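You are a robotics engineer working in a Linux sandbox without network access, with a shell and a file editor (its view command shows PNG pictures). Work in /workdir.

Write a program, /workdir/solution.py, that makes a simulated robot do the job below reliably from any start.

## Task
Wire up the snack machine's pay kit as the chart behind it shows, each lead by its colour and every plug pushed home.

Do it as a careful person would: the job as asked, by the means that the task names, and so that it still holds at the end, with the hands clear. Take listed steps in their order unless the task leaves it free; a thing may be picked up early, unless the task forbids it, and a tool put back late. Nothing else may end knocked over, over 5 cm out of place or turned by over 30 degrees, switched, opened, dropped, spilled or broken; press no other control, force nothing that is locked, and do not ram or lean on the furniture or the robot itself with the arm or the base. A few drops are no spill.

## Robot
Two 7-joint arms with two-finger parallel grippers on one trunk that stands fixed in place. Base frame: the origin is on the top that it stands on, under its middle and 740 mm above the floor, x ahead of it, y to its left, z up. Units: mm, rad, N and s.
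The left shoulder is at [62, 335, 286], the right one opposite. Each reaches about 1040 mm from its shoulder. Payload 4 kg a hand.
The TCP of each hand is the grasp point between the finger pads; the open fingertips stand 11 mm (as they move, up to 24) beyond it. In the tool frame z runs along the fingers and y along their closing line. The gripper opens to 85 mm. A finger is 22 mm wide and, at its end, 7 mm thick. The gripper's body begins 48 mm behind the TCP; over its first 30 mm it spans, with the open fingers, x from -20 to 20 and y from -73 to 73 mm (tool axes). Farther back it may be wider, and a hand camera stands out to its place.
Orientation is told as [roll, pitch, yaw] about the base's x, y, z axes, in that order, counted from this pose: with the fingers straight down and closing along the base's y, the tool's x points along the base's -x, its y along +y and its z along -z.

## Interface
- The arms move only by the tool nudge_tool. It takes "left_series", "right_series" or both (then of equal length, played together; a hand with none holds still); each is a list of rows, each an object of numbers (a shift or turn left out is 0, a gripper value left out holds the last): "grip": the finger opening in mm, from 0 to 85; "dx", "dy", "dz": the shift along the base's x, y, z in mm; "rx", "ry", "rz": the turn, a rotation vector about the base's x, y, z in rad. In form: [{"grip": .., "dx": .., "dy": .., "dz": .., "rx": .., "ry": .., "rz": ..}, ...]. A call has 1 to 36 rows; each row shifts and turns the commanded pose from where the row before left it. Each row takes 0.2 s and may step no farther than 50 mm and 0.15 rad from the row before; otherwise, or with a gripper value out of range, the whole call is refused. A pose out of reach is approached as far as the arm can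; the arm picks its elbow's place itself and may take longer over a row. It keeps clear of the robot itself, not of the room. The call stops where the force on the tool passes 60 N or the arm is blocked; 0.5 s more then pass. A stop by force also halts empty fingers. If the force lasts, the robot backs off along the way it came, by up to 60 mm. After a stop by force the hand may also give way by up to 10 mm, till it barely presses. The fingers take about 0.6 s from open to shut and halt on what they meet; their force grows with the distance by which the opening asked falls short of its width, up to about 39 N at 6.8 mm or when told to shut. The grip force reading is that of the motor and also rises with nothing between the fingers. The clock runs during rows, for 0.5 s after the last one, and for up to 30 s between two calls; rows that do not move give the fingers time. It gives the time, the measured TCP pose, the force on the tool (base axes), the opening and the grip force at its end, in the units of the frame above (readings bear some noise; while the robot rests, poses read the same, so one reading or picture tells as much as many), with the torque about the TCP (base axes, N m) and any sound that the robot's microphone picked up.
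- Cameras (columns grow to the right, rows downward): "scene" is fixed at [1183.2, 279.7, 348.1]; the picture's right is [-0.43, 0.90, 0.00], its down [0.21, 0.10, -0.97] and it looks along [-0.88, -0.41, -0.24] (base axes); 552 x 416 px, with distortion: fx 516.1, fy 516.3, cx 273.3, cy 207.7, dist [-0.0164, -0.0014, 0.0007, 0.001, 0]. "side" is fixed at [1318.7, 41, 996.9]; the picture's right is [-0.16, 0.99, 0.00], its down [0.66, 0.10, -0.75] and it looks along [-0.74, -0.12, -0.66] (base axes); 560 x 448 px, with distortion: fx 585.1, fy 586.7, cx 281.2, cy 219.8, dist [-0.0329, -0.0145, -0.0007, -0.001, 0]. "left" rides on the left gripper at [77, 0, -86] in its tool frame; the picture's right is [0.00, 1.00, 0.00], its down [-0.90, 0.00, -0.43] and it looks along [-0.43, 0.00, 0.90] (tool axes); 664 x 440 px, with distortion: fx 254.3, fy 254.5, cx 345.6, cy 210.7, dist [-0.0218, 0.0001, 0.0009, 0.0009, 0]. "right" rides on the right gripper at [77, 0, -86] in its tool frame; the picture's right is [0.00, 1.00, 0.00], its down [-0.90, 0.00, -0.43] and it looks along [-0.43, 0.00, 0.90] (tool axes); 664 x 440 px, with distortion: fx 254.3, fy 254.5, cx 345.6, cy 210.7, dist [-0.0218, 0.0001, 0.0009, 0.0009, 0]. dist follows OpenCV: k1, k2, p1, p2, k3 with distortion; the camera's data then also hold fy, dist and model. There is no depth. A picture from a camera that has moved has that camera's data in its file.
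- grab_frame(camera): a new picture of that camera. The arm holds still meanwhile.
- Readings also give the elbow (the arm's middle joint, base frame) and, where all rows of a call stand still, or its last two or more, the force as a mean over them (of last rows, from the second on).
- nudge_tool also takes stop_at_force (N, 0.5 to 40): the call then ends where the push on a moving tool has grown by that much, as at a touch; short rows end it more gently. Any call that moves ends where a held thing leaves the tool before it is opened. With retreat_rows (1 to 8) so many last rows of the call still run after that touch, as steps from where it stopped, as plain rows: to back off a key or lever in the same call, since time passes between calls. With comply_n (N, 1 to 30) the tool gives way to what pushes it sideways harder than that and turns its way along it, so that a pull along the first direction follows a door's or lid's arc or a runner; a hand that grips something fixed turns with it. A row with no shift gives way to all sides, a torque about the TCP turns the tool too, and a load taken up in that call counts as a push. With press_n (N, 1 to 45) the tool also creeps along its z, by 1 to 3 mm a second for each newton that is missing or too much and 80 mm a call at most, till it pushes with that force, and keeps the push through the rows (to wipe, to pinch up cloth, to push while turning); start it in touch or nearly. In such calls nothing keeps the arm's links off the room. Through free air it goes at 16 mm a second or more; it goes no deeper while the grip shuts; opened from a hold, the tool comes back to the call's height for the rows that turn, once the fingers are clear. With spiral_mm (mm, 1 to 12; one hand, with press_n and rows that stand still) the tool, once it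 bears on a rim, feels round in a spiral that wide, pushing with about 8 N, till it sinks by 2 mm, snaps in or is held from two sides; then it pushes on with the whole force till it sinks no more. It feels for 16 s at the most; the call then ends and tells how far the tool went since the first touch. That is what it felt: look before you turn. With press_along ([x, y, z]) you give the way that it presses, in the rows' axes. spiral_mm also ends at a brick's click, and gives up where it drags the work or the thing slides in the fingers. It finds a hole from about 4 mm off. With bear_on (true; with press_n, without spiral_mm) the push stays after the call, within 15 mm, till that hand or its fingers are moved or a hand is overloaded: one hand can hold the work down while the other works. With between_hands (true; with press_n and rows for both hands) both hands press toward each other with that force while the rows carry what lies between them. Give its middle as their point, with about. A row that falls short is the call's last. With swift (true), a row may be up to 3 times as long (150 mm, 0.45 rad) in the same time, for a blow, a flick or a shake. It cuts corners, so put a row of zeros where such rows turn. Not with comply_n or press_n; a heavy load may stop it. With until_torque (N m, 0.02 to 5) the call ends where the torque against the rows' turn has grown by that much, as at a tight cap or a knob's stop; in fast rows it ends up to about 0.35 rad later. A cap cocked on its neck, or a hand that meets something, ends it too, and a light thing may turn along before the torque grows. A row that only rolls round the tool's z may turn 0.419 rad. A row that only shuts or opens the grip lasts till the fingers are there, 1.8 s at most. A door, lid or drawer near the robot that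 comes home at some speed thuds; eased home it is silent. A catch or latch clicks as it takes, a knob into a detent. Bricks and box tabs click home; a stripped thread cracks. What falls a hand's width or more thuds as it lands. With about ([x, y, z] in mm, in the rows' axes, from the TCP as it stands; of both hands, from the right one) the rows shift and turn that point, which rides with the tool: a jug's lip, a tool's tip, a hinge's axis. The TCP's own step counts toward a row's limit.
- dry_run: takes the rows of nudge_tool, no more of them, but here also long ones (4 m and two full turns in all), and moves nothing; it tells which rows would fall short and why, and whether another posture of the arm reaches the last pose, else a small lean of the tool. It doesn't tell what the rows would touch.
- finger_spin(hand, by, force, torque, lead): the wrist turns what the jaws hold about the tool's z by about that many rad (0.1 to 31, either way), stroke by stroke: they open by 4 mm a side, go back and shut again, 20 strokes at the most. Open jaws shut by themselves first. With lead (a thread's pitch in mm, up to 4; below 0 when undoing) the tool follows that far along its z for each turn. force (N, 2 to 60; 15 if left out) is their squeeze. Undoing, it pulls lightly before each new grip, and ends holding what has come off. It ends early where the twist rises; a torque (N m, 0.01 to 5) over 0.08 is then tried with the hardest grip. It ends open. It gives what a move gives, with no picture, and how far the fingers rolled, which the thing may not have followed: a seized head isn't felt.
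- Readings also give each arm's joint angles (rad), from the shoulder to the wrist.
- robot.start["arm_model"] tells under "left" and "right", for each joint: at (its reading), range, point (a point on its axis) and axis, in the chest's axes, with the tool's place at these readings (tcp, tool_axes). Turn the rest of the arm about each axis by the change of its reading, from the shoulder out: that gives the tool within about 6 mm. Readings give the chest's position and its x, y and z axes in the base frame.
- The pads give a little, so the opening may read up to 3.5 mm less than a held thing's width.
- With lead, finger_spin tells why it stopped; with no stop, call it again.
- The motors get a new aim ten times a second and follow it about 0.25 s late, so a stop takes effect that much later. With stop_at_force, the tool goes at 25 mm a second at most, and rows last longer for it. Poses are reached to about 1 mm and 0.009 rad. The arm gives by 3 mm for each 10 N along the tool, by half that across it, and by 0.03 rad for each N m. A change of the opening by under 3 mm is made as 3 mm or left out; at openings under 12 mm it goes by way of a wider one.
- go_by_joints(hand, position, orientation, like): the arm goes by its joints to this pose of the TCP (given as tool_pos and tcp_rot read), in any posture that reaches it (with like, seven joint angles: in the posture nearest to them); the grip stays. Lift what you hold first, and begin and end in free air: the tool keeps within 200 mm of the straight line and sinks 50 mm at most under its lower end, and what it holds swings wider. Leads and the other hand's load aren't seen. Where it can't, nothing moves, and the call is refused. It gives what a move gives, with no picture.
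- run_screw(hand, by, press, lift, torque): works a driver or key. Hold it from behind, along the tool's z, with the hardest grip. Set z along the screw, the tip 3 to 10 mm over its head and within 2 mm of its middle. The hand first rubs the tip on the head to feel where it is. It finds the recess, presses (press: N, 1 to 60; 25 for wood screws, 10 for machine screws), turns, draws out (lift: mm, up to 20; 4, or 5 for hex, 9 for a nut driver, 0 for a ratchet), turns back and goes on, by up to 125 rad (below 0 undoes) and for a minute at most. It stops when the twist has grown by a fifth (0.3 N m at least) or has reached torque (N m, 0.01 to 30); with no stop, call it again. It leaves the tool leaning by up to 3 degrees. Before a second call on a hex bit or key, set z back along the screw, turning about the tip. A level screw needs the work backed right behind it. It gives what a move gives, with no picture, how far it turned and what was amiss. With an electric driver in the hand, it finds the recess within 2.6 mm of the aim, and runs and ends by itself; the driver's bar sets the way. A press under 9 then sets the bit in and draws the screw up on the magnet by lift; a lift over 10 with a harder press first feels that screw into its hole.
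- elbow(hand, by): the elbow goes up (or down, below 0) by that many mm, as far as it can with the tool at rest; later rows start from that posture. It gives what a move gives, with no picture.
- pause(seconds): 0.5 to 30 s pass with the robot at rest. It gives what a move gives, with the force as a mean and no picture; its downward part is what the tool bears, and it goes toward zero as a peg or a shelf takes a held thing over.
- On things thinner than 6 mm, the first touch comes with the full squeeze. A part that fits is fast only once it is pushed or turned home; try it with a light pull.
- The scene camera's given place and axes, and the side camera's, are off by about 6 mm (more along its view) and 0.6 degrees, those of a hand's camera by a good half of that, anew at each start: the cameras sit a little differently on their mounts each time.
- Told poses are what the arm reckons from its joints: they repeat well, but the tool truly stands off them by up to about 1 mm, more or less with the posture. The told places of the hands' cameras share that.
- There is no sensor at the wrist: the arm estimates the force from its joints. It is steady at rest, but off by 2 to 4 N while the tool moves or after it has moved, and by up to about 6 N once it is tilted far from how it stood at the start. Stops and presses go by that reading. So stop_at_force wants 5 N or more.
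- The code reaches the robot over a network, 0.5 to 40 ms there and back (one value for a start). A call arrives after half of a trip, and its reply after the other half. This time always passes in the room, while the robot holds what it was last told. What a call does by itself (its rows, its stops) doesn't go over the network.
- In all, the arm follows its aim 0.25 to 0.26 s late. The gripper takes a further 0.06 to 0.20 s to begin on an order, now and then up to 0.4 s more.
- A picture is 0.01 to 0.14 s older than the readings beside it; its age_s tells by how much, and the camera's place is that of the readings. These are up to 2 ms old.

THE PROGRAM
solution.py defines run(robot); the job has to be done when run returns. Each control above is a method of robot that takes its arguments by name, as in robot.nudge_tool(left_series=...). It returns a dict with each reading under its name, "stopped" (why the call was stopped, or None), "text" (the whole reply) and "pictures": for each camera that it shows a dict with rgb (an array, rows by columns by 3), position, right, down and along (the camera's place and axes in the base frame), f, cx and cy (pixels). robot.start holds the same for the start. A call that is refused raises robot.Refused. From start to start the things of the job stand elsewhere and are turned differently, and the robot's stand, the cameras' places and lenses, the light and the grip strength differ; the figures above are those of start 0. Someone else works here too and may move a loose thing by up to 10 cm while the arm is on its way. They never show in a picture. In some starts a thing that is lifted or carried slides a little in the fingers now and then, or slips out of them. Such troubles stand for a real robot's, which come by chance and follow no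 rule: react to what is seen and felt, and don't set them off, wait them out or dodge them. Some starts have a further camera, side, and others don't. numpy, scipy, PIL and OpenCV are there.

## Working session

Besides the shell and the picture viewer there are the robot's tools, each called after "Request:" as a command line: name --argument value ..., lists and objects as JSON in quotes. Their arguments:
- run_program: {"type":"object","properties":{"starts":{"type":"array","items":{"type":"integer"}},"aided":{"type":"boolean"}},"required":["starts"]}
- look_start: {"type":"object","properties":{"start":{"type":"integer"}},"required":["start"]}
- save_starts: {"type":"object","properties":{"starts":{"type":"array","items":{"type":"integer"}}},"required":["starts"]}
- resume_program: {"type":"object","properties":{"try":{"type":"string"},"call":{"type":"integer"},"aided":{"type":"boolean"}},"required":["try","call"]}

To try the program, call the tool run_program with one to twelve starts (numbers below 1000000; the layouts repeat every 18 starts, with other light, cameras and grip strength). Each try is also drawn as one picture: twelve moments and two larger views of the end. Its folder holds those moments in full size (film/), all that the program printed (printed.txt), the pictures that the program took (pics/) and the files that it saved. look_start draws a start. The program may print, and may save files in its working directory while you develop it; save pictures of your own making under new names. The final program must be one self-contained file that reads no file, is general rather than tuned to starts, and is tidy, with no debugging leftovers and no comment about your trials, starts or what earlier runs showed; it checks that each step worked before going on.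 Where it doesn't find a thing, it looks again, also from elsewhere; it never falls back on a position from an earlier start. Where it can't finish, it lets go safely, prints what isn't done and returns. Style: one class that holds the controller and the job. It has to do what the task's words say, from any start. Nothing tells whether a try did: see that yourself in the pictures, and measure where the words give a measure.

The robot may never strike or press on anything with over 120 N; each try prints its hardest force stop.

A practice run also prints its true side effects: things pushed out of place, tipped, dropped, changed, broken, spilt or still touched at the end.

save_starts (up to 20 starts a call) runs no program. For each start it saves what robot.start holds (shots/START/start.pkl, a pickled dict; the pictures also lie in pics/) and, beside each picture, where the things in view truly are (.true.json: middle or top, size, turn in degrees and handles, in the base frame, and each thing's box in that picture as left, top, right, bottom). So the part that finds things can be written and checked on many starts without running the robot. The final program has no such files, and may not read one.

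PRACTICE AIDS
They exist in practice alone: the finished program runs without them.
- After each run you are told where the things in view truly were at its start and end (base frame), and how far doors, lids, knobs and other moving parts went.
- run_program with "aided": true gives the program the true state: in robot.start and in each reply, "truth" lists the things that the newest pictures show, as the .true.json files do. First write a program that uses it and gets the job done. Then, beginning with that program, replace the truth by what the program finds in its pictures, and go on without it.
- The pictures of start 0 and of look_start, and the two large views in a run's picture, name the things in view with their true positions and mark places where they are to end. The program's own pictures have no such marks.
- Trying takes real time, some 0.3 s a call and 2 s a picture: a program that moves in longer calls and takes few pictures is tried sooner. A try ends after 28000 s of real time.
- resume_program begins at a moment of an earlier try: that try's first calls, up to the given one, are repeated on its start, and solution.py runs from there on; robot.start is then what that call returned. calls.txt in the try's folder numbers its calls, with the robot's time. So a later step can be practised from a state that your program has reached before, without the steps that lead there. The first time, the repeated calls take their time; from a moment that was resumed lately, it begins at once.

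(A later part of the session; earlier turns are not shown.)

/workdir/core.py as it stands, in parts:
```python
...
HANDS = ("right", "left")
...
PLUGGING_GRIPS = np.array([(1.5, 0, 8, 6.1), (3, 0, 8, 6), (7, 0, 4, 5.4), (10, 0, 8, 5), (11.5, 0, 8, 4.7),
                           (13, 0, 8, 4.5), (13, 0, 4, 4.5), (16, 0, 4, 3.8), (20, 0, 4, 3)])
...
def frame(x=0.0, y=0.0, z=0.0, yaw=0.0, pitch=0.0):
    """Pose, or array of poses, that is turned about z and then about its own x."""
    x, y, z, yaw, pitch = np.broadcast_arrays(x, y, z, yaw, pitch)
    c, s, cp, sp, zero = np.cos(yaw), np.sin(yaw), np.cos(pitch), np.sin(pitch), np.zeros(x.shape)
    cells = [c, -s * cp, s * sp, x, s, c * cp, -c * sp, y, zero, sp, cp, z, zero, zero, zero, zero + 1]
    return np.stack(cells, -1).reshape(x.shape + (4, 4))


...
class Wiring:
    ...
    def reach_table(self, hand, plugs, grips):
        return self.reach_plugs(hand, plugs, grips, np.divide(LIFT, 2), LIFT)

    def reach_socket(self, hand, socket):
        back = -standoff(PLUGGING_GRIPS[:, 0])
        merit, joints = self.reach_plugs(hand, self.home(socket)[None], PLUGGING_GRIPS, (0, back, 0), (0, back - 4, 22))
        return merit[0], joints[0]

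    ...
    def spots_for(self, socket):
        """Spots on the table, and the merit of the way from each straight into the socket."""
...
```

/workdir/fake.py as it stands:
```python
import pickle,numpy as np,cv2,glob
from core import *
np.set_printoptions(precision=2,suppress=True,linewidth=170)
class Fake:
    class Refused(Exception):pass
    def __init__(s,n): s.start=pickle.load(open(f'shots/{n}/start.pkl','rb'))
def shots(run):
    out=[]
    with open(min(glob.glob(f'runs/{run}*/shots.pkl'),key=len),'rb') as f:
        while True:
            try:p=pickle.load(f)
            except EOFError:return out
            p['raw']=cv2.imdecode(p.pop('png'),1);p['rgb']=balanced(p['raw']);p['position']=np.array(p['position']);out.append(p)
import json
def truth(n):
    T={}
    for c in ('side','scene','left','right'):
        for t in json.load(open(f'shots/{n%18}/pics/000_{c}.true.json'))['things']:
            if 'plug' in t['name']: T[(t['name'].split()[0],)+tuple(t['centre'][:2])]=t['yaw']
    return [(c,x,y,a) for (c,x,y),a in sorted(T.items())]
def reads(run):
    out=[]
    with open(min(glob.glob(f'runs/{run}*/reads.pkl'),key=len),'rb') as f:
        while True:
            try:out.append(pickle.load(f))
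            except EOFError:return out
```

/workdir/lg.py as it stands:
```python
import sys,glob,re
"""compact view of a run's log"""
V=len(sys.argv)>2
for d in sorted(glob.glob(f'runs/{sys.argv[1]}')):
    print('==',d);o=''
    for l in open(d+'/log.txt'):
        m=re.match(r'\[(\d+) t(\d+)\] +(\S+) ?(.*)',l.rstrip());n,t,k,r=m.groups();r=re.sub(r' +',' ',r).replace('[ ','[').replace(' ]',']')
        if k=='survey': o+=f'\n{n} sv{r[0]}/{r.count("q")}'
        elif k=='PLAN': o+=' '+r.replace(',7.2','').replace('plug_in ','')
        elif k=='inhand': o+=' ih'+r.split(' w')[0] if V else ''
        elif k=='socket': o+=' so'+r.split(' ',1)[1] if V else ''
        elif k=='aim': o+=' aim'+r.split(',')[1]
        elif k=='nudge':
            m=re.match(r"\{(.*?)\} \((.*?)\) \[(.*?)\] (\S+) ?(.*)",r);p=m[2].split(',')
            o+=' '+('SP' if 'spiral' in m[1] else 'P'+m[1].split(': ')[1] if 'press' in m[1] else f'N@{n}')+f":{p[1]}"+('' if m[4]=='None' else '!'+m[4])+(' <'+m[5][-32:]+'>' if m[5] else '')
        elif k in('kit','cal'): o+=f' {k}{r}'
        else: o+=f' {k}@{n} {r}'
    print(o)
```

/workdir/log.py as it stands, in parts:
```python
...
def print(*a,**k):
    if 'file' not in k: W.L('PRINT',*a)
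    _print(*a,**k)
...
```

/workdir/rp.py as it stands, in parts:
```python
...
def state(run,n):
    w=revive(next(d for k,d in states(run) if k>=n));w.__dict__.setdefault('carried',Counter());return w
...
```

```bash
cd /workdir && cat sm.sh; cat dev.py; cat log.py; ./sm.sh 043_start131 200
```

```text
#!/bin/bash
# short log: only plans and troubles
python3 lg.py "$1" | grep -v '^ kit' | sed -E -e 's/ ?travel@[0-9]* [a-z]* off [0-9.]* gap [0-9]*//g' -e 's/PRINT@[0-9]* Setback://' -e 's/ \[[0-9. -]*\] m/ m/' -e 's/ aim[-0-9.]*( P[0-9]*:[-0-9.]*)*!snap P3:[-0-9.]*/ OK/' -e 's/ sv[0-9]\/[0-9]//' -e 's/ h0.0\/0.0//' -e 's/ [0-9]*s( |$)/ /' -e 's/(seated@[0-9]*) [-0-9.\/ ]*/\1 /' -e 's/\.[0-9]([,)])/\1/g' -e 's/relocate/REL/' -e 's/right/R/' -e 's/left/L/' | cut -c1-${2:-200}


import pickle,time
class Rec:
    def __init__(s,robot): s.r=robot;s.start=robot.start;s.Refused=robot.Refused;s.last=robot.start;s.n=0;s.pics=0
    def __getattr__(s,name):
        def call(**kw):
            r=getattr(s.r,name)(**kw);s.n+=1
            if name=='grab_frame':
                s.pics+=1;p=dict(r['pictures'][kw['camera']]);p['cam']=kw['camera'];p['n']=s.n
                p['read']={k:v for k,v in s.last.items() if k not in('pictures','text','arm_model')}
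                p['png']=cv2.imencode('.png',p.pop('rgb'))[1]
                with open('shots.pkl','ab') as f: pickle.dump(p,f)
            elif name!='dry_run':
                s.last=r
                with open('reads.pkl','ab') as f: pickle.dump((s.n,name,kw,{k:v for k,v in r.items() if k not in('pictures','arm_model')}),f)
            return r
        return call


np.set_printoptions(precision=2,suppress=True,linewidth=200)
def kp(w,p):
    r=relative(w.kit,p);return f"({r[0,3]:.1f},{r[1,3]:.1f},{r[2,3]:.1f},{np.degrees(yaw_of(r)):.0f})"
class Dev(Wiring):
    def L(s,*a):
        with open('log.txt','a') as f: print(f"[{s.robot.n} t{s.reading['time']:.0f}]",*a,file=f)
    def set_kit(s,*a,**k):
        super().set_kit(*a,**k);s.L('kit',np.array([a[0],a[1],np.degrees(a[2])]))
    def calibrate(s,h):
        super().calibrate(h);s.L('cal',h,s.camera_shift[h])
    def survey(s,*a,**k):
        n=s.robot.pics;super().survey(*a,**k);s.L('survey',s.robot.pics-n,*[p['colour'][0]+kp(s,p['pose'])+f"q{p['quality']:.2f}"+'T'*p['tipped'] for p in s.loose])
    def choose(s):
        with open('state.pkl','ab') as f: pickle.dump((s.robot.n,dict({k:v for k,v in s.__dict__.items() if k not in('robot','reading','remedies')},plugged={i:dict(p,act=None) for i,p in s.plugged.items()})),f)
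        t=time.process_time();plan=super().choose()
        if plan is None: s.L('NOPLAN');return None
        plug=plan['plug'];so=plug['socket']
        s.L('PLAN',plug['colour'],kp(s,plug['pose']),'->',s.sockets[so]['x'],plan['act'].__name__,plan['hand'],plan.get('grip'),f"m{plan['merit']:.0f}",'spot'+kp(s,plan['spot']) if 'spot' in plan else 'at'+kp(s,plan['tool'])+str(plan['pull']@s.kit[:3,:3]) if 'pull' in plan else '',f"h{s.harm_done(plug,[s.home(so)]).sum():.1f}/{plan.get('harm',0):.1f}",'COV'*int(covered(plug,s.leads)),f'{time.process_time()-t:.0f}s')
        return plan
    def plug_in_hand(s,*a,**k):
        try: return super().plug_in_hand(*a,**k)
        finally: s.L('  inhand',LQ[1],f'q{LQ[0]:.2f}',f'w{s.opening(a[0]):.1f}')
    def aim(s,*a):
        r=super().aim(*a);s.L('  aim',kp(s,r));return r
    def nudge(s,h,rows,**o):
        super().nudge(h,rows,**o)
        if 'press_n' in o or s.reading['stopped'] or s.reading.get('heard'):
            s.L('  nudge',{k:v for k,v in o.items() if k not in('press_along','about')},kp(s,s.tool(h)@(s.held if s.held is not None else np.eye(4))),s.force(h)@s.kit[:3,:3],s.reading.get('heard'),(s.reading['stopped'] or '')[:60])
    def check_seated(s):
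        s.G={};super().check_seated();s.L('seated',*['%.2f/%.1f'%s.G.get(i,(0,0)) for i in range(8)],'proud',sorted(s.proud))
    def sight_seated(s,p):
        r=super().sight_seated(p)
        for i,v in r.items(): s.G[i]=max(s.G.get(i,v),v)
        return r
    def mend(s,plan):
        s.L('MEND',plan['plug']['socket']);super().mend(plan)
    def command(s,c,**k):
        try: super().command(c,**k)
        except RuntimeError as e: s.L('REFUSED',e);raise
        if 'leant on' in s.reading['text']: s.L('LEANT',s.reading['text'][-200:].replace('\n',' '))
        if 'like' in k and (s.reading['stopped'] or s.reading.get('heard')): s.L('GO',s.reading['stopped'],s.reading.get('heard'))
    def flatten(s,h):
        z=s.tool(h)[2,3];super().flatten(h);s.L('FLAT',f'{s.tool(h)[2,3]-z:.1f}')
    def way_up(s,*a):
        r=super().way_up(*a)
        if r is None or len(r)>1: s.L('BACK',r is not None)
        return r
    def recover(s,*a):
        s.L('RECOVER');super().recover(*a)
    def travel(s,h,goal):
        n=s.robot.n;super().travel(h,goal)
        g=s.clearance(h,s.joints(h)[None],s.joints(OTHER[h]),30)[0][0]
        if s.robot.n>n and g<25: s.L('  travel',h,f'off {np.abs(s.joints(h)-goal).max():.3f} gap {g:.0f}')
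LQ=[0];LF=[];_fp=fit_plug
def fit_plug(*a,**k):
    r=_fp(*a,**k);LQ[:]=r[1],r[0];LF.append(r);del LF[:-80];return r
_fs=fit_socket
def fit_socket(picture,kit,socket,span):
    r=_fs(picture,kit,socket,span)
    if span<8: W.L('  socket',socket['x'],r[0],f'q{r[1]:.2f}')
    return r
_print=print
def print(*a,**k):
    if 'file' not in k: W.L('PRINT',*a)
    _print(*a,**k)
def run(robot):
    global W
    W=Dev(Rec(robot));W.run()
== runs/043_start131
58 red (-277,-98,28) -> -190 R m37 OK
89 yellow (-285,-201,14) -> -310 R m34 OK
123 red (-152,-35,31) -> -75 R m38 OK
156 green (73,-188,17) -> -25 REL L m29 spot(120,-90,-0) h2.0/0.0 
187 yellow (-3,-138,15) -> 75 R m13 OK
221 blue (-28,-22,-2) -> 25 REL R m54 spot(0,-48,-0) 
246 green (205,-148,20) -> 190 REL L m-84 spot(180,-90,-0) 
266 blue (2,-46,-10) -> 25 R m35 OK
291 green (122,-90,-13) -> -25 L m6 OK
324 green (184,-85,-26) -> 190 REL L m40 spot(120,-48,-0) 
346 blue (253,-35,-3) -> 310 REL L m2 spot(180,-48,-0) 
368 blue (185,-42,12) -> 310 REL L m-101 spot(0,-65,-0) h0.0/1.0 
390 blue (-4,-71,46) -> 310 L m1 BACK@396 True RECOVER@396   another lead lies over the blue plug.
399 blue (-11,-72,29) -> 310 pull R None m-85 at(8,-242,26,140)[21.22 -45.27 0.] COV N@408:-261.3 <): the force on the tool changed> RECOVER@408   the right arm met something: stopped in row 3 (right 
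416 blue (-3,-94,63) -> 310 L m-4 BACK@423 True RECOVER@428   the fingers closed to 12.8 mm, not on what they were meant to.
437 green (122,-47,-9) -> 190 L m-1 OK
468 blue (-10,-93,82) -> 310 pull L None m-92 at(121,-106,24,-0)[12.94 48.3 0.] COV 
488 blue (8,-99,111) -> 310 L m1 BACK@494 True RECOVER@494   another lead lies over the blue plug.
506 blue (-3,-103,118) -> 310 pull R None m-189 at(22,-70,24,84)[-112.14 42.71 0.] COV N@518:-59.5 <): the force on the tool changed> RECOVER@518  N@520:-58.2!pop  the right arm met something: stopped
593 blue (-37,-99,109) -> 25 pull R None m-63 at(22,-75,24,26)[49.99 1.08 0.] COV 
609 blue (16,-89,119) -> 25 R m27 BACK@613 True RECOVER@623   the blue plug does not sit right in the fingers.
637 blue (7,-88,129) -> 25 R m28 RECOVER@641   the blue plug is no longer where it was seen. seated@662 proud []
664 blue (15,-90,116) -> 25 R m21 BACK@668 True P18:-89.7 P3:-89.6 FLAT@674 -5.8 OK
696 blue (26,-24,-21) -> 310 REL L m-20 spot(120,-48,-0) RECOVER@704   the blue plug is no longer where it was seen.
710 blue (25,-23,-20) -> 310 REL L m1 spot(150,-48,-0) N@721:-25.4!pop N@725:-48.2 <): the force on the tool changed> seated@750 proud []
759 blue (155,-44,-21) -> 25 L m16 BACK@762 True RECOVER@772   the blue plug does not sit R in the fingers.
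796 blue (157,-41,-25) -> 25 L m1 RECOVER@804   the blue plug is no longer where it was seen. seated@830 proud []
846 blue (158,-18,6) -> 25 pull R None m-76 at(115,-86,26,-146)[-41. -68.7 0.] COV 
858 blue (133,-117,-54) -> 25 R m16 BACK@862 True P18:-124.5 P3:-124.3 FLAT@870 -5.7 OK
888 blue (162,-28,-1) -> 310 pull L None m-100 at(178,-178,26,84)[-66.2 -44.91 0.] COV 
910 blue (147,-78,-21) -> 310 L m-4 OK seated@951 proud [] PRINT@952 All eight plugs are home.
```

```bash
cd /workdir && ./sm.sh 043_start142 200; ./sm.sh 043_start143 200; ls runs/043_start142 | head -20
```

```text
== runs/043_start142
56 yellow (-323,-146,0) -> -310 R m36 OK
91 blue (335,-116,-2) -> 310 REL L m-27 spot(150,-90,-0) 
119 blue (149,-87,28) -> 310 L m1 OK
156 red (-113,-124,-31) -> -190 R m37 OK
189 red (5,-193,-51) -> -75 R m38 h0.1/0.0 OK
224 blue (54,-110,-1) -> 25 R m20 OK
257 green (231,-123,-27) -> 190 pull L None m-85 at(213,-153,26,-116)[-116.45 -28.98 0.] 
275 green (114,-152,-24) -> 190 pull R None m-59 at(38,-266,24,-164)[-37.63 -32.93 0.] 
292 green (76,-102,-45) -> -25 REL R m10 spot(30,-240,-0) h0.8/0.0 GO@307 None pop
313 green (102,-204,14) -> 190 REL L m-82 spot(90,-90,-0) BACK@318 True seated@358 proud []
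363 blue (209,-62,-38) -> 310 L m1 OK
398 green (102,-103,52) -> 190 REL L m43 spot(120,-48,-0) 
423 green (121,-50,27) -> 190 L m-5 OK
457 yellow (-44,-145,-3) -> 75 R m13 OK
511 green (65,-223,57) -> -25 REL R m44 spot(-30,-48,-0) BACK@514 True N@524:-48.1 <): the force on the tool changed>
529 green (-28,-48,17) -> -25 R m39 OK seated@563 proud [] PRINT@564 All eight plugs are home.
== runs/043_start143
56 yellow (-281,-43,-20) -> -310 R m34 OK
100 blue (305,-58,-0) -> 310 pull L None m-153 at(305,-100,26,-84)[-112.06 -42.92 0.] 
124 blue (191,-101,19) -> 310 pull L None m-113 at(203,-139,26,-71)[-66.32 -44.74 0.] COV 
139 blue (134,-144,23) -> 310 REL L m33 spot(150,-90,-0) BACK@144 True
163 blue (150,-90,25) -> 310 L m1 OK
193 red (-218,-187,11) -> -190 R m37 OK
217 red (-75,-162,-26) -> -75 R m37 OK
241 blue (27,-67,-6) -> 25 R m36 OK
266 green (123,-94,30) -> 190 REL L m-51 spot(150,-65,-0) 
287 green (151,-66,1) -> 190 pull L None m-67 at(154,-105,26,-93)[-37.83 -70.49 0.] 
306 green (120,-136,-3) -> 190 pull L None m-61 at(120,-176,26,84)[-49.38 -7.86 0.] 
325 green (98,-65,-39) -> 190 L m-0 OK
358 yellow (-27,-159,-24) -> 75 R m14 OK
386 green (116,-133,98) -> -25 REL R m47 spot(-30,-48,-0) 
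403 green (-28,-49,41) -> -25 R m38 BACK@406 True aim-15.4 P10:-20.9 P16:-18.6 P22:-18.4 P28:-18.1 P3:-18.2 P10:-21.1 P16:-18.5 P22:-18.3 P28:-17.9 P3:-18.1 P10:-22.6 P16:-18.1 P22:-17.8 P28:-17.7 P3:
479 green (-27,-50,46) -> -25 R m33 BACK@482 True P18:-61.4 P3:-59.9 FLAT@490 -5.7 OK seated@517 proud [] PRINT@518 All eight plugs are home.
calls.txt
film
film.png
log.txt
pics
printed.txt
reads.pkl
shots.pkl
solution.py
state.pkl
```

```bash
cd /workdir && cat t7.py; cat vs.py; ls runs/043_start142/film; grep -n "seated" runs/043_start142/log.txt runs/043_start131/log.txt
```

```text
from fake import *
import sys
C=dict(red=(0,0,220),yellow=(0,190,220),green=(0,150,0),blue=(220,60,0))
def states(run):
    out=[]
    with open(f'runs/{run}/state.pkl','rb') as f:
        while True:
            try:out.append(pickle.load(f))
            except EOFError:return out
def revive(d):
    w=Wiring.__new__(Wiring);w.__dict__.update(d);w.remedies={};w.__dict__.setdefault('least_room',6.5);return w
def draw(w,tag,model=True):
    im=np.full((190,420,3),255,np.uint8);K=np.linalg.inv(w.kit)
    px=lambda p:np.c_[(p[:,0]+420)/2,(20-p[:,1])/2].astype(int)
    for c in COLOURS:
        if len(w.leads[c]):
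            q=px(place(K,w.leads[c]));q=q[(q[:,1]<190)&(q[:,0]>=0)&(q[:,0]<420)];im[q[:,1],q[:,0]]=np.array(C[c])*.4+150
        so=w.sockets_for(c);E=[next((p['pose'] for p in w.loose if p['socket']==i),w.home(i)) for i in so]
        if model: cv=lead_curve(*E,w.sockets[so[0]]['length']);cv2.polylines(im,[px(place(K,np.c_[cv,0*cv[:,0]]))],False,C[c])
        for i in so: cv2.line(im,((w.sockets[i]['x']+420)//2,0),((w.sockets[i]['x']+420)//2,8),C[c],5 if i in w.seated else 1)
    for p in w.loose: cv2.line(im,*px(place(K@p['pose'],[[0,-12,0],[0,12,0]])).tolist(),C[p['colour']],7)
    cv2.putText(im,tag,(5,180),0,.5,(255,0,255),1);cv2.rectangle(im,(0,0),(419,189),(0,0,0));return im
def sheet(ims):
    while len(ims)%3: ims.append(ims[0]*0)
    cv2.imwrite('v/s.png',np.vstack([np.hstack(ims[i:i+3]) for i in range(0,len(ims),3)]))
if __name__=='__main__':
    ims=[]
    for a in sys.argv[1:]:
        run,*r=a.split(':');S=states(run)
        for n,d in S:
            if not r or int(r[0])<=n<=int(r[1]): ims.append(draw(revive(d),f'{run[4:]} {n}'))
    sheet(ims[:21])
"""vs.py RUN n1 n2 ... : montage of the shots nearest at/after these calls (turned upright)"""
import sys
from fake import *
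S=shots(sys.argv[1]);ims=[]
for n in map(int,sys.argv[2:]):
    p=next(p for p in S if p['n']>=n);im=p['raw'][...,::-1]
    if p['cam'] in HANDS: im=im[::-1,::-1]
    im=cv2.resize(np.ascontiguousarray(im),(664,440));cv2.putText(im,f"{p['n']} {p['cam']}",(5,20),0,.7,(255,0,255),2);ims.append(im)
while len(ims)%2: ims.append(ims[0]*0)
cv2.imwrite('v/s.png',np.vstack([np.hstack(ims[i:i+2]) for i in range(0,len(ims),2)]))
00_0s.png
01_35s.png
02_81s.png
03_124s.png
04_175s.png
05_245s.png
06_336s.png
07_463s.png
08_670s.png
09_787s.png
10_922s.png
11_1055s.png
runs/043_start142/log.txt:63:[358 t718] seated 0.87/-0.3 0.92/0.0 0.88/0.1 0.00/0.0 0.00/0.0 0.00/0.0 0.80/0.0 0.00/0.0 proud []
runs/043_start142/log.txt:118:[563 t1052] seated 0.87/-0.4 0.89/-0.0 0.88/0.2 0.94/0.0 0.91/0.0 0.96/0.1 0.85/0.3 0.81/-0.1 proud []
runs/043_start131/log.txt:79:[414 t834] seated 0.96/-0.0 0.86/-0.4 0.97/0.1 0.89/0.0 0.89/-0.3 0.00/0.0 0.81/1.2 0.00/0.0 proud []
runs/043_start131/log.txt:108:[541 t1092] seated 0.96/-0.0 0.97/-0.3 0.98/-0.1 0.93/-0.0 0.94/2.5 0.95/-0.0 0.00/0.0 0.00/0.0 proud [4]
runs/043_start131/log.txt:123:[591 t1186] seated 0.96/-0.1 0.97/0.3 0.98/0.3 0.93/0.0 0.97/-0.3 0.95/0.0 0.00/0.0 0.00/0.0 proud []
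runs/043_start131/log.txt:136:[662 t1323] seated 0.96/0.0 0.96/-0.0 0.98/0.1 0.92/0.0 0.97/0.0 0.96/-0.0 0.00/0.0 0.00/0.0 proud []
runs/043_start131/log.txt:159:[750 t1498] seated 0.96/-0.0 0.98/0.2 0.97/0.1 0.91/0.1 0.96/-0.3 0.95/0.0 0.00/0.0 0.00/0.0 proud []
runs/043_start131/log.txt:170:[830 t1639] seated 0.96/-0.1 0.97/0.0 0.98/0.2 0.92/-0.0 0.97/-0.3 0.96/0.0 0.00/0.0 0.00/0.0 proud []
runs/043_start131/log.txt:198:[951 t1870] seated 0.96/0.0 0.95/0.1 0.97/0.3 0.91/0.1 0.96/-0.0 0.94/0.1 0.93/-0.2 0.79/-0.5 proud []
```

View /workdir/runs/043_start142/film.png

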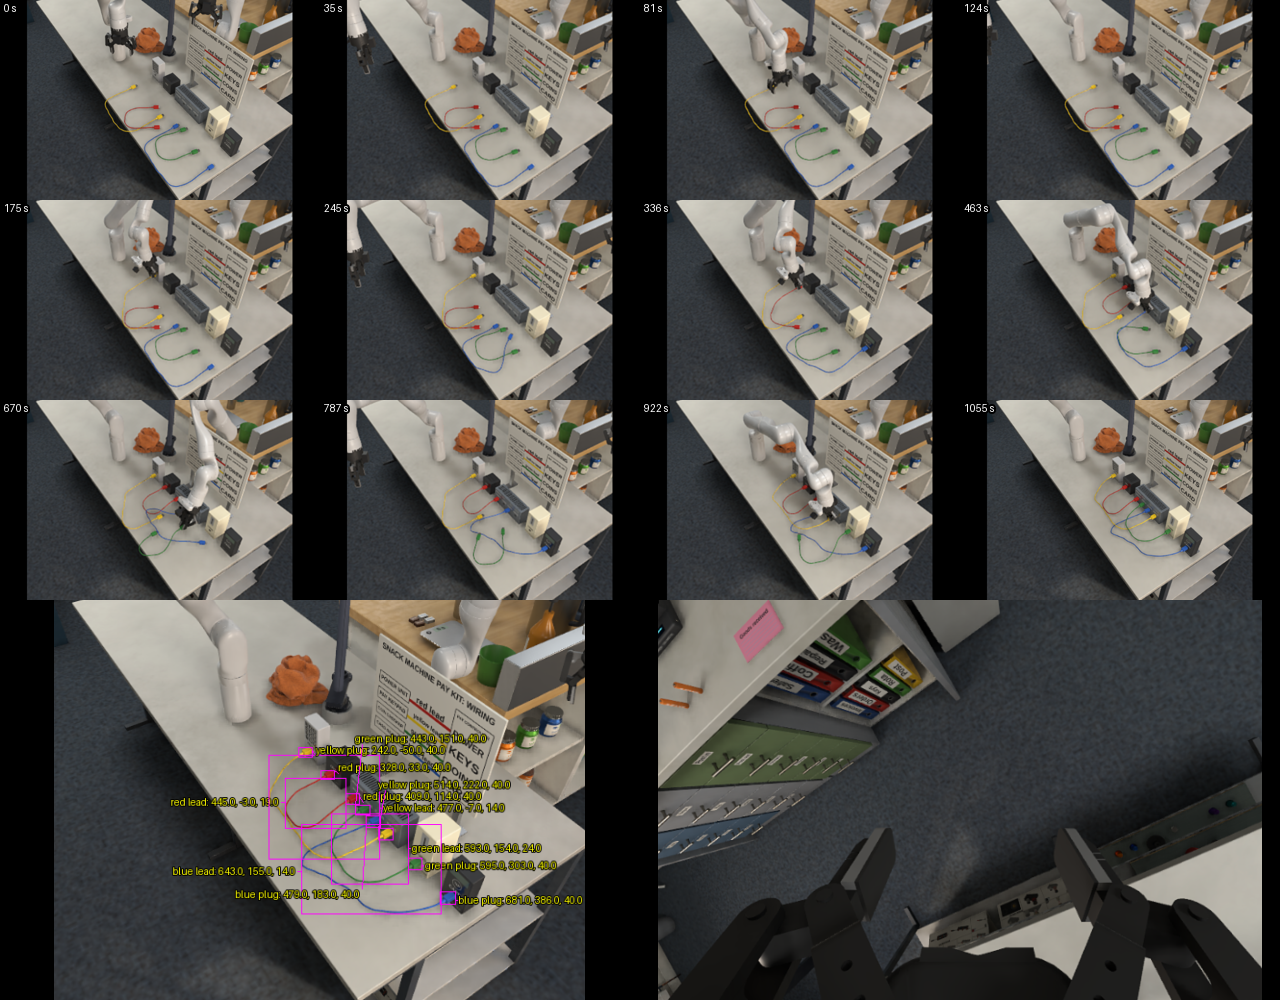

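```bash
cd /workdir && cat > v1.py <<'EOF'
import sys
from fake import *
ims=[]
for run in sys.argv[1:]:
    S=shots(run)
    for p in S[-2:]:
        im=p['raw'][...,::-1]
        if p['cam'] in HANDS: im=im[::-1,::-1]
        im=np.ascontiguousarray(im);cv2.putText(im,f"{run} {p['n']} {p['cam']}",(5,20),0,.6,(255,0,255),2);ims.append(im)
cv2.imwrite('v/s.png',np.vstack([np.hstack(ims[i:i+2]) for i in range(0,len(ims),2)]))
EOF
python3 v1.py 043_start142 043_start131
```

```text
(no output)
```

View /workdir/v/s.png

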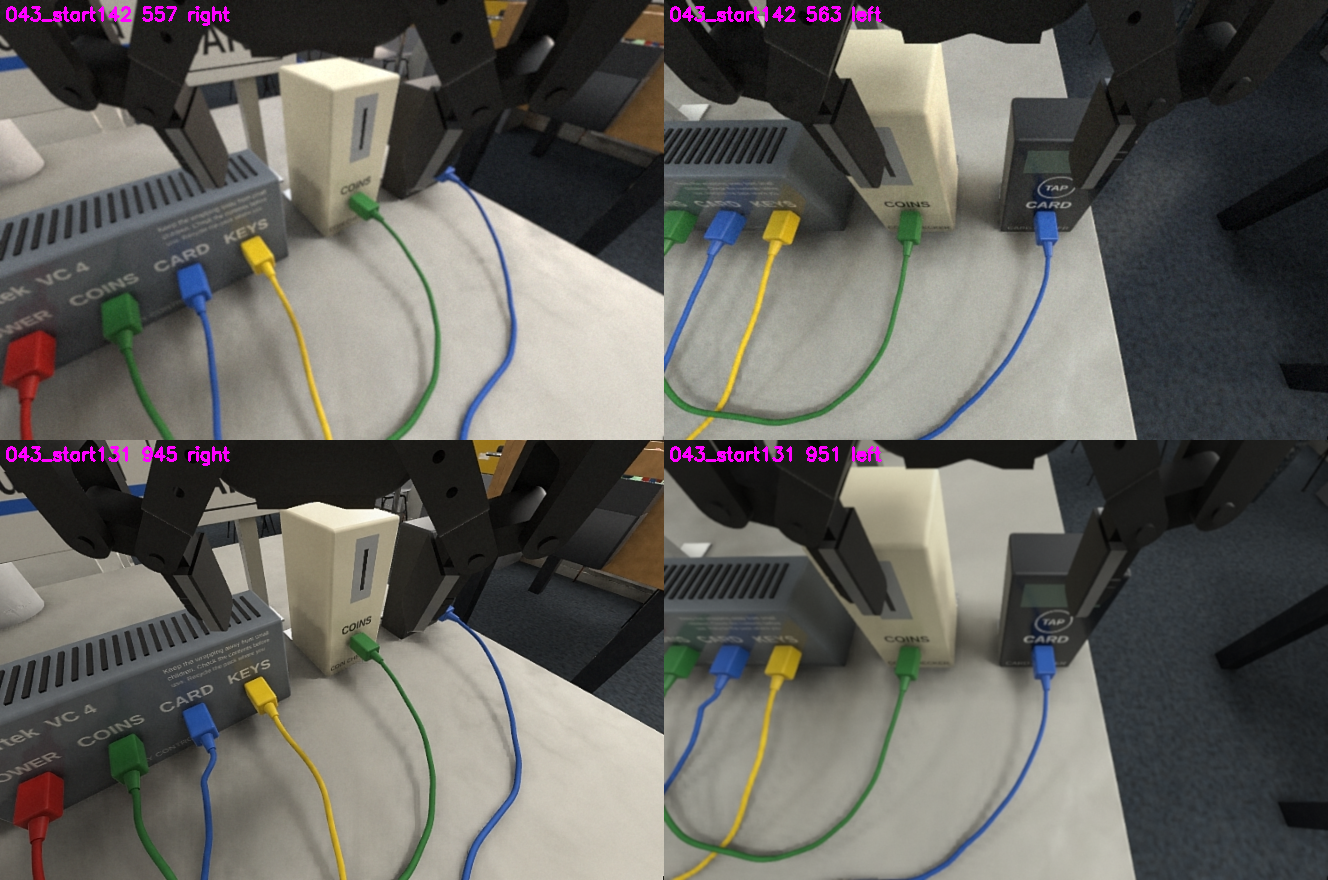

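```bash
cd /workdir && python3 t7.py 043_start131:150:520; cat rp.py
```

```text
"""rp.py RUN n [socket_x]: replay the planner on a saved state"""
from t7 import *
from collections import Counter
def kp(w,p):
    r=relative(w.kit,p);return f"({r[0,3]:.0f},{r[1,3]:.0f},{np.degrees(yaw_of(r)):.0f})"
def show(w,plan):
    if plan is None: return 'None'
    p=plan['plug']
    return f"{p['colour']}{kp(w,p['pose'])}>{w.sockets[p['socket']]['x']} {plan['act'].__name__} {plan['hand']} m{plan['merit']:.0f} h{plan.get('harm',0):.1f} "+str(plan.get('grip',''))+(kp(w,plan['spot']) if 'spot' in plan else str((plan['pull']@w.kit[:3,:3]).round()) if 'pull' in plan else '')
def state(run,n):
    w=revive(next(d for k,d in states(run) if k>=n));w.__dict__.setdefault('carried',Counter());return w
if __name__=='__main__':
    for a in sys.argv[1:]:
        run,n,*x=a.split(':');w=state(run,int(n));H=w.harms()
        if x:
            i=next(i for i,p in enumerate(w.loose) if w.sockets[p['socket']]['x']==int(x[0]))
            print(a,'harms',[(w.sockets[p['socket']]['x'],round(h,1)) for p,h in zip(w.loose,H[i].tolist()) if h>0],show(w,w.plan_onward(w.loose[i])))
        else: print(a,show(w,w.choose()))
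```

View /workdir/v/s.png

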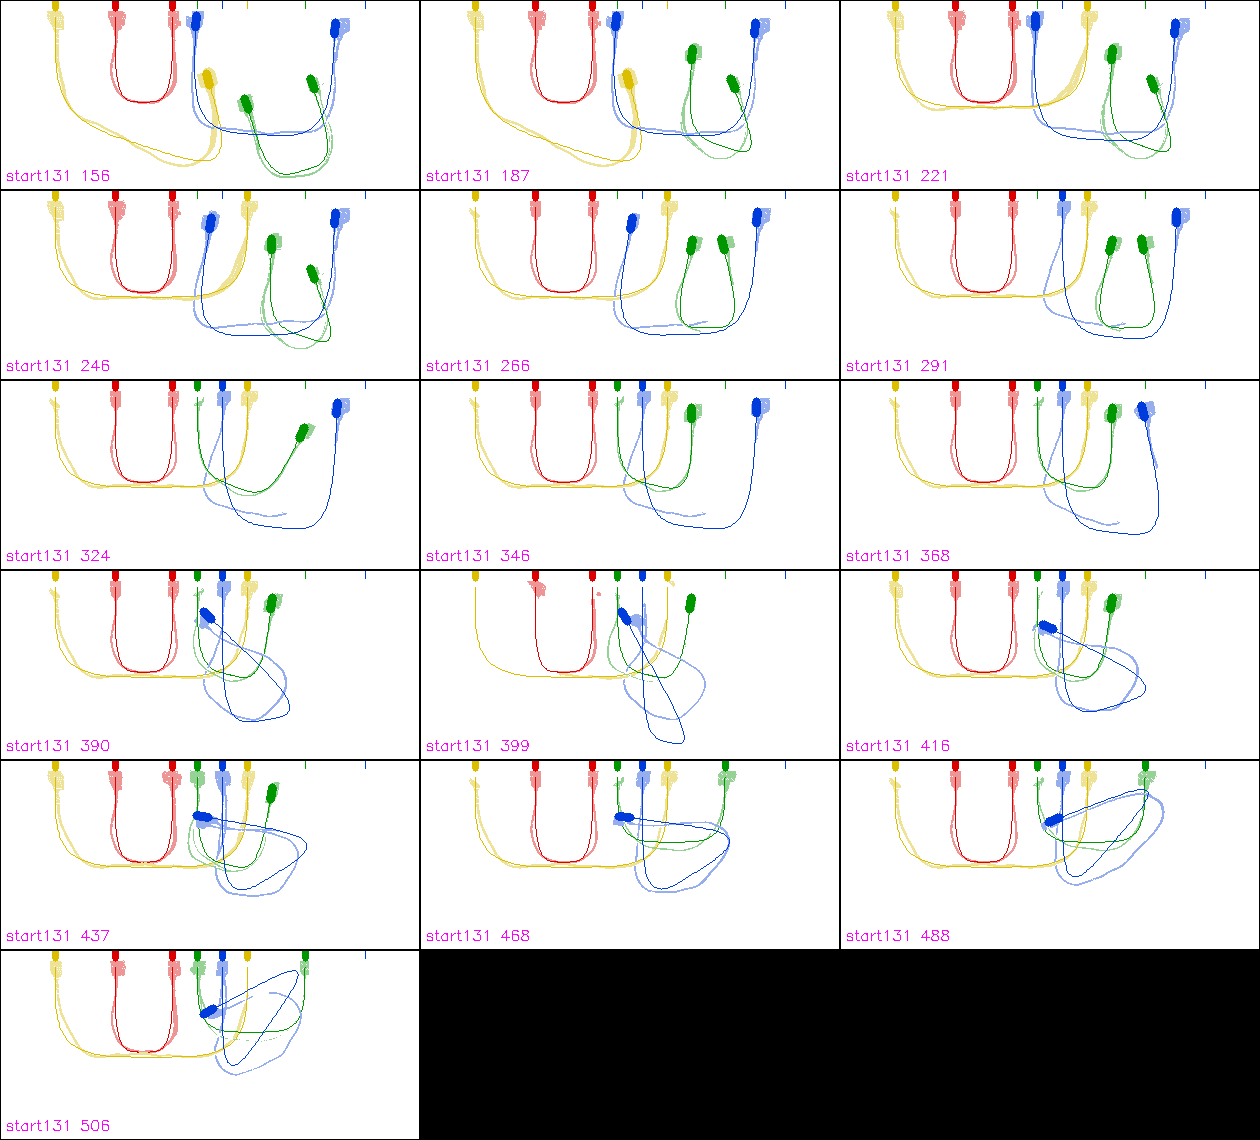

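```bash
cd /workdir && cat > q5.py <<'EOF'
import sys,time
from rp import *
np.set_printoptions(linewidth=220,precision=0,suppress=True)
for a in sys.argv[1:]:
    run,n,x=a.split(':');w=state(run,int(n));so=next(i for i,s in enumerate(w.sockets) if s['x']==int(x))
    w.sockets[so].pop('spots',None);t=time.time()
    spots,on=w.spots_for(so);print(a,'time',round(time.time()-t,1),'room',w.least_room)
    for h in HANDS: print(h,w.reach_socket(h,so)[0])
    print('x     ',np.arange(-330,331,30.)[9:]);
    for y,row in zip([-48,-65,-90,-120,-160,-200,-240],on.reshape(-1,7).T): print(y,row[9:])
    for off in ((0,6,0,0),(0,-6,0,0),(0,0,0,.25),(0,0,0,-.25),(0,6,0,.25),(0,6,0,-.25)):
        o=np.full(len(spots),-np.inf)
        for h in HANDS:
            g=PLUGGING_GRIPS[np.isfinite(w.reach_socket(h,so)[0])]
            if len(g): o=np.maximum(o,w.reach_table(h,spots@frame(*off),g[[0,-1]])[0].max(1))
        print(off)
        for y,row in zip([-48,-65,-90,-120],o.reshape(-1,7).T): print(y,row[9:])
EOF
python3 q5.py 043_start131:368:310 043_start131:368:190 | sed 's/-inf/   ./g'
```

```text
043_start131:368:310 time 2.6 room 6.5
right [   .    .    .    .    .    .    .    .    .]
left [ 15.  10.    .    .    .    .    .    .    .]
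x      [-60. -30.   0.  30.  60.  90. 120. 150. 180. 210. 240. 270. 300. 330.]
-48 [ 31.  33.  35.  37.  38.  38.  38.  30.  29.  28.  23.  15.    .    .]
-65 [ 30.  31.  33.  35.  36.  37.  36.  33.  29.  22.  14.    .    .    .]
-90 [ 23.  24.  25.  26.  25.  23.  20.  16.  11.    .    .    .    .    .]
-120 [ 10.  10.  10.  10.   9.    .    .    .    .    .    .    .    .    .]
-160 [   .    .    .    .    .    .    .    .    .    .    .    .    .    .]
-200 [   .    .    .    .    .    .    .    .    .    .    .    .    .    .]
-240 [   .    .    .    .    .    .    .    .    .    .    .    .    .    .]
(0, 6, 0, 0)
-48 [ 32.  34.  36.  37.  38.  38.  34.  12.  12.  12.  11.  11.    .    .]
-65 [ 31.  32.  34.  35.  37.  38.  38.  35.  33.  27.  18.   7.    .    .]
-90 [ 26.  27.  28.  29.  28.  27.  24.  20.  15.   8.    .    .    .    .]
-120 [ 13.  13.  13.  13.  12.   9.    .    .    .    .    .    .    .    .]
(0, -6, 0, 0)
-48 [ 31.  33.  34.  36.  37.  38.  38.  34.  31.  30.  21.  11.    .    .]
-65 [ 30.  31.  33.  34.  35.  34.  32.  29.  24.  18.   9.    .    .    .]
-90 [ 21.  21.  22.  23.  21.  20.  17.  13.   7.    .    .    .    .    .]
-120 [  7.   7.   7.   7.    .    .    .    .    .    .    .    .    .    .]
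(0, 0, 0, 0.25)
-48 [ 31.  34.  35.  37.  38.  38.  36.  22.  22.  21.  25.  10.    .    .]
-65 [ 30.  32.  34.  35.  36.  37.  36.  33.  28.  22.  13.    .    .    .]
-90 [ 23.  24.  25.  26.  25.  23.  20.  16.  10.    .    .    .    .    .]
-120 [ 10.  10.  10.  10.   8.    .    .    .    .    .    .    .    .    .]
(0, 0, 0, -0.25)
-48 [ 31.  33.  35.  36.  38.  38.  39.  30.  22.  21.  26.  17.    .    .]
-65 [ 30.  31.  33.  35.  36.  37.  37.  34.  30.  24.  15.    .    .    .]
-90 [ 23.  24.  25.  26.  25.  24.  21.  18.  12.    .    .    .    .    .]
-120 [ 10.  10.  10.  10.   9.   6.    .    .    .    .    .    .    .    .]
(0, 6, 0, 0.25)
-48 [ 32.  34.  36.  37.  37.  38.  31.    .    .    .  22.    .    .    .]
-65 [ 31.  33.  34.  36.  37.  38.  38.  35.  32.  26.  17.    .    .    .]
-90 [ 26.  27.  28.  29.  28.  27.  24.  20.  15.   7.    .    .    .    .]
-120 [ 13.  13.  13.  14.  12.   9.    .    .    .    .    .    .    .    .]
(0, 6, 0, -0.25)
-48 [ 32.  34.  36.  37.  37.  38.  35.  15.    .    .  16.   9.    .    .]
-65 [ 30.  32.  34.  35.  37.  38.  38.  35.  34.  28.  20.   9.    .    .]
-90 [ 26.  27.  28.  29.  28.  27.  25.  21.  16.   9.    .    .    .    .]
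-120 [ 13.  13.  13.  14.  13.  10.   6.    .    .    .    .    .    .    .]
043_start131:368:190 time 1.9 room 6.5
right [   .    .    .    .    .    .    .    .    .]
left [   .    .    .   5.  11.    .   7.    .    .]
x      [-60. -30.   0.  30.  60.  90. 120. 150. 180. 210. 240. 270. 300. 330.]
-48 [ 18.  19.  19.  20.  19.  17.  14.  10.    .    .    .    .    .    .]
-65 [ 11.  11.  11.  11.  10.   7.    .    .    .    .    .    .    .    .]
-90 [   .    .    .    .    .    .    .    .    .    .    .    .    .    .]
-120 [   .    .    .    .    .    .    .    .    .    .    .    .    .    .]
-160 [   .    .    .    .    .    .    .    .    .    .    .    .    .    .]
-200 [   .    .    .    .    .    .    .    .    .    .    .    .    .    .]
-240 [   .    .    .    .    .    .    .    .    .    .    .    .    .    .]
(0, 6, 0, 0)
-48 [ 20.  21.  22.  23.  22.  21.  17.  14.   8.    .    .    .    .    .]
-65 [ 13.  13.  14.  14.  13.  11.   7.    .    .    .    .    .    .    .]
-90 [   .    .    .    .    .    .    .    .    .    .    .    .    .    .]
-120 [   .    .    .    .    .    .    .    .    .    .    .    .    .    .]
(0, -6, 0, 0)
-48 [ 15.  16.  17.  17.  15.  14.  10.    .    .    .    .    .    .    .]
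-65 [  8.   8.   8.   8.    .    .    .    .    .    .    .    .    .    .]
-90 [   .    .    .    .    .    .    .    .    .    .    .    .    .    .]
-120 [   .    .    .    .    .    .    .    .    .    .    .    .    .    .]
(0, 0, 0, 0.25)
-48 [ 19.  20.  21.  21.  19.  17.  13.   8.    .    .    .    .    .    .]
-65 [ 12.  12.  12.  12.   9.   7.    .    .    .    .    .    .    .    .]
-90 [   .    .    .    .    .    .    .    .    .    .    .    .    .    .]
-120 [   .    .    .    .    .    .    .    .    .    .    .    .    .    .]
(0, 0, 0, -0.25)
-48 [ 18.  19.  20.  21.  21.  19.  17.  14.   8.    .    .    .    .    .]
-65 [ 11.  12.  12.  12.  12.   9.   7.    .    .    .    .    .    .    .]
-90 [  7.    .    .    .    .    .    .    .    .    .    .    .    .    .]
-120 [   .    .    .    .    .    .    .    .    .    .    .    .    .    .]
(0, 6, 0, 0.25)
-48 [ 22.  23.  24.  24.  23.  20.  17.  12.    .    .    .    .    .    .]
-65 [ 14.  15.  15.  15.  13.  10.   6.    .    .    .    .    .    .    .]
-90 [   .    .    .    .    .    .    .    .    .    .    .    .    .    .]
-120 [   .    .    .    .    .    .    .    .    .    .    .    .    .    .]
(0, 6, 0, -0.25)
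-48 [ 21.  22.  23.  24.  24.  23.  20.  17.  12.   6.    .    .    .    .]
-65 [ 14.  14.  15.  15.  15.  13.  10.   6.    .    .    .    .    .    .]
-90 [   .    .    .    .    .    .    .    .    .    .    .    .    .    .]
-120 [   .    .    .    .    .    .    .    .    .    .    .    .    .    .]
```

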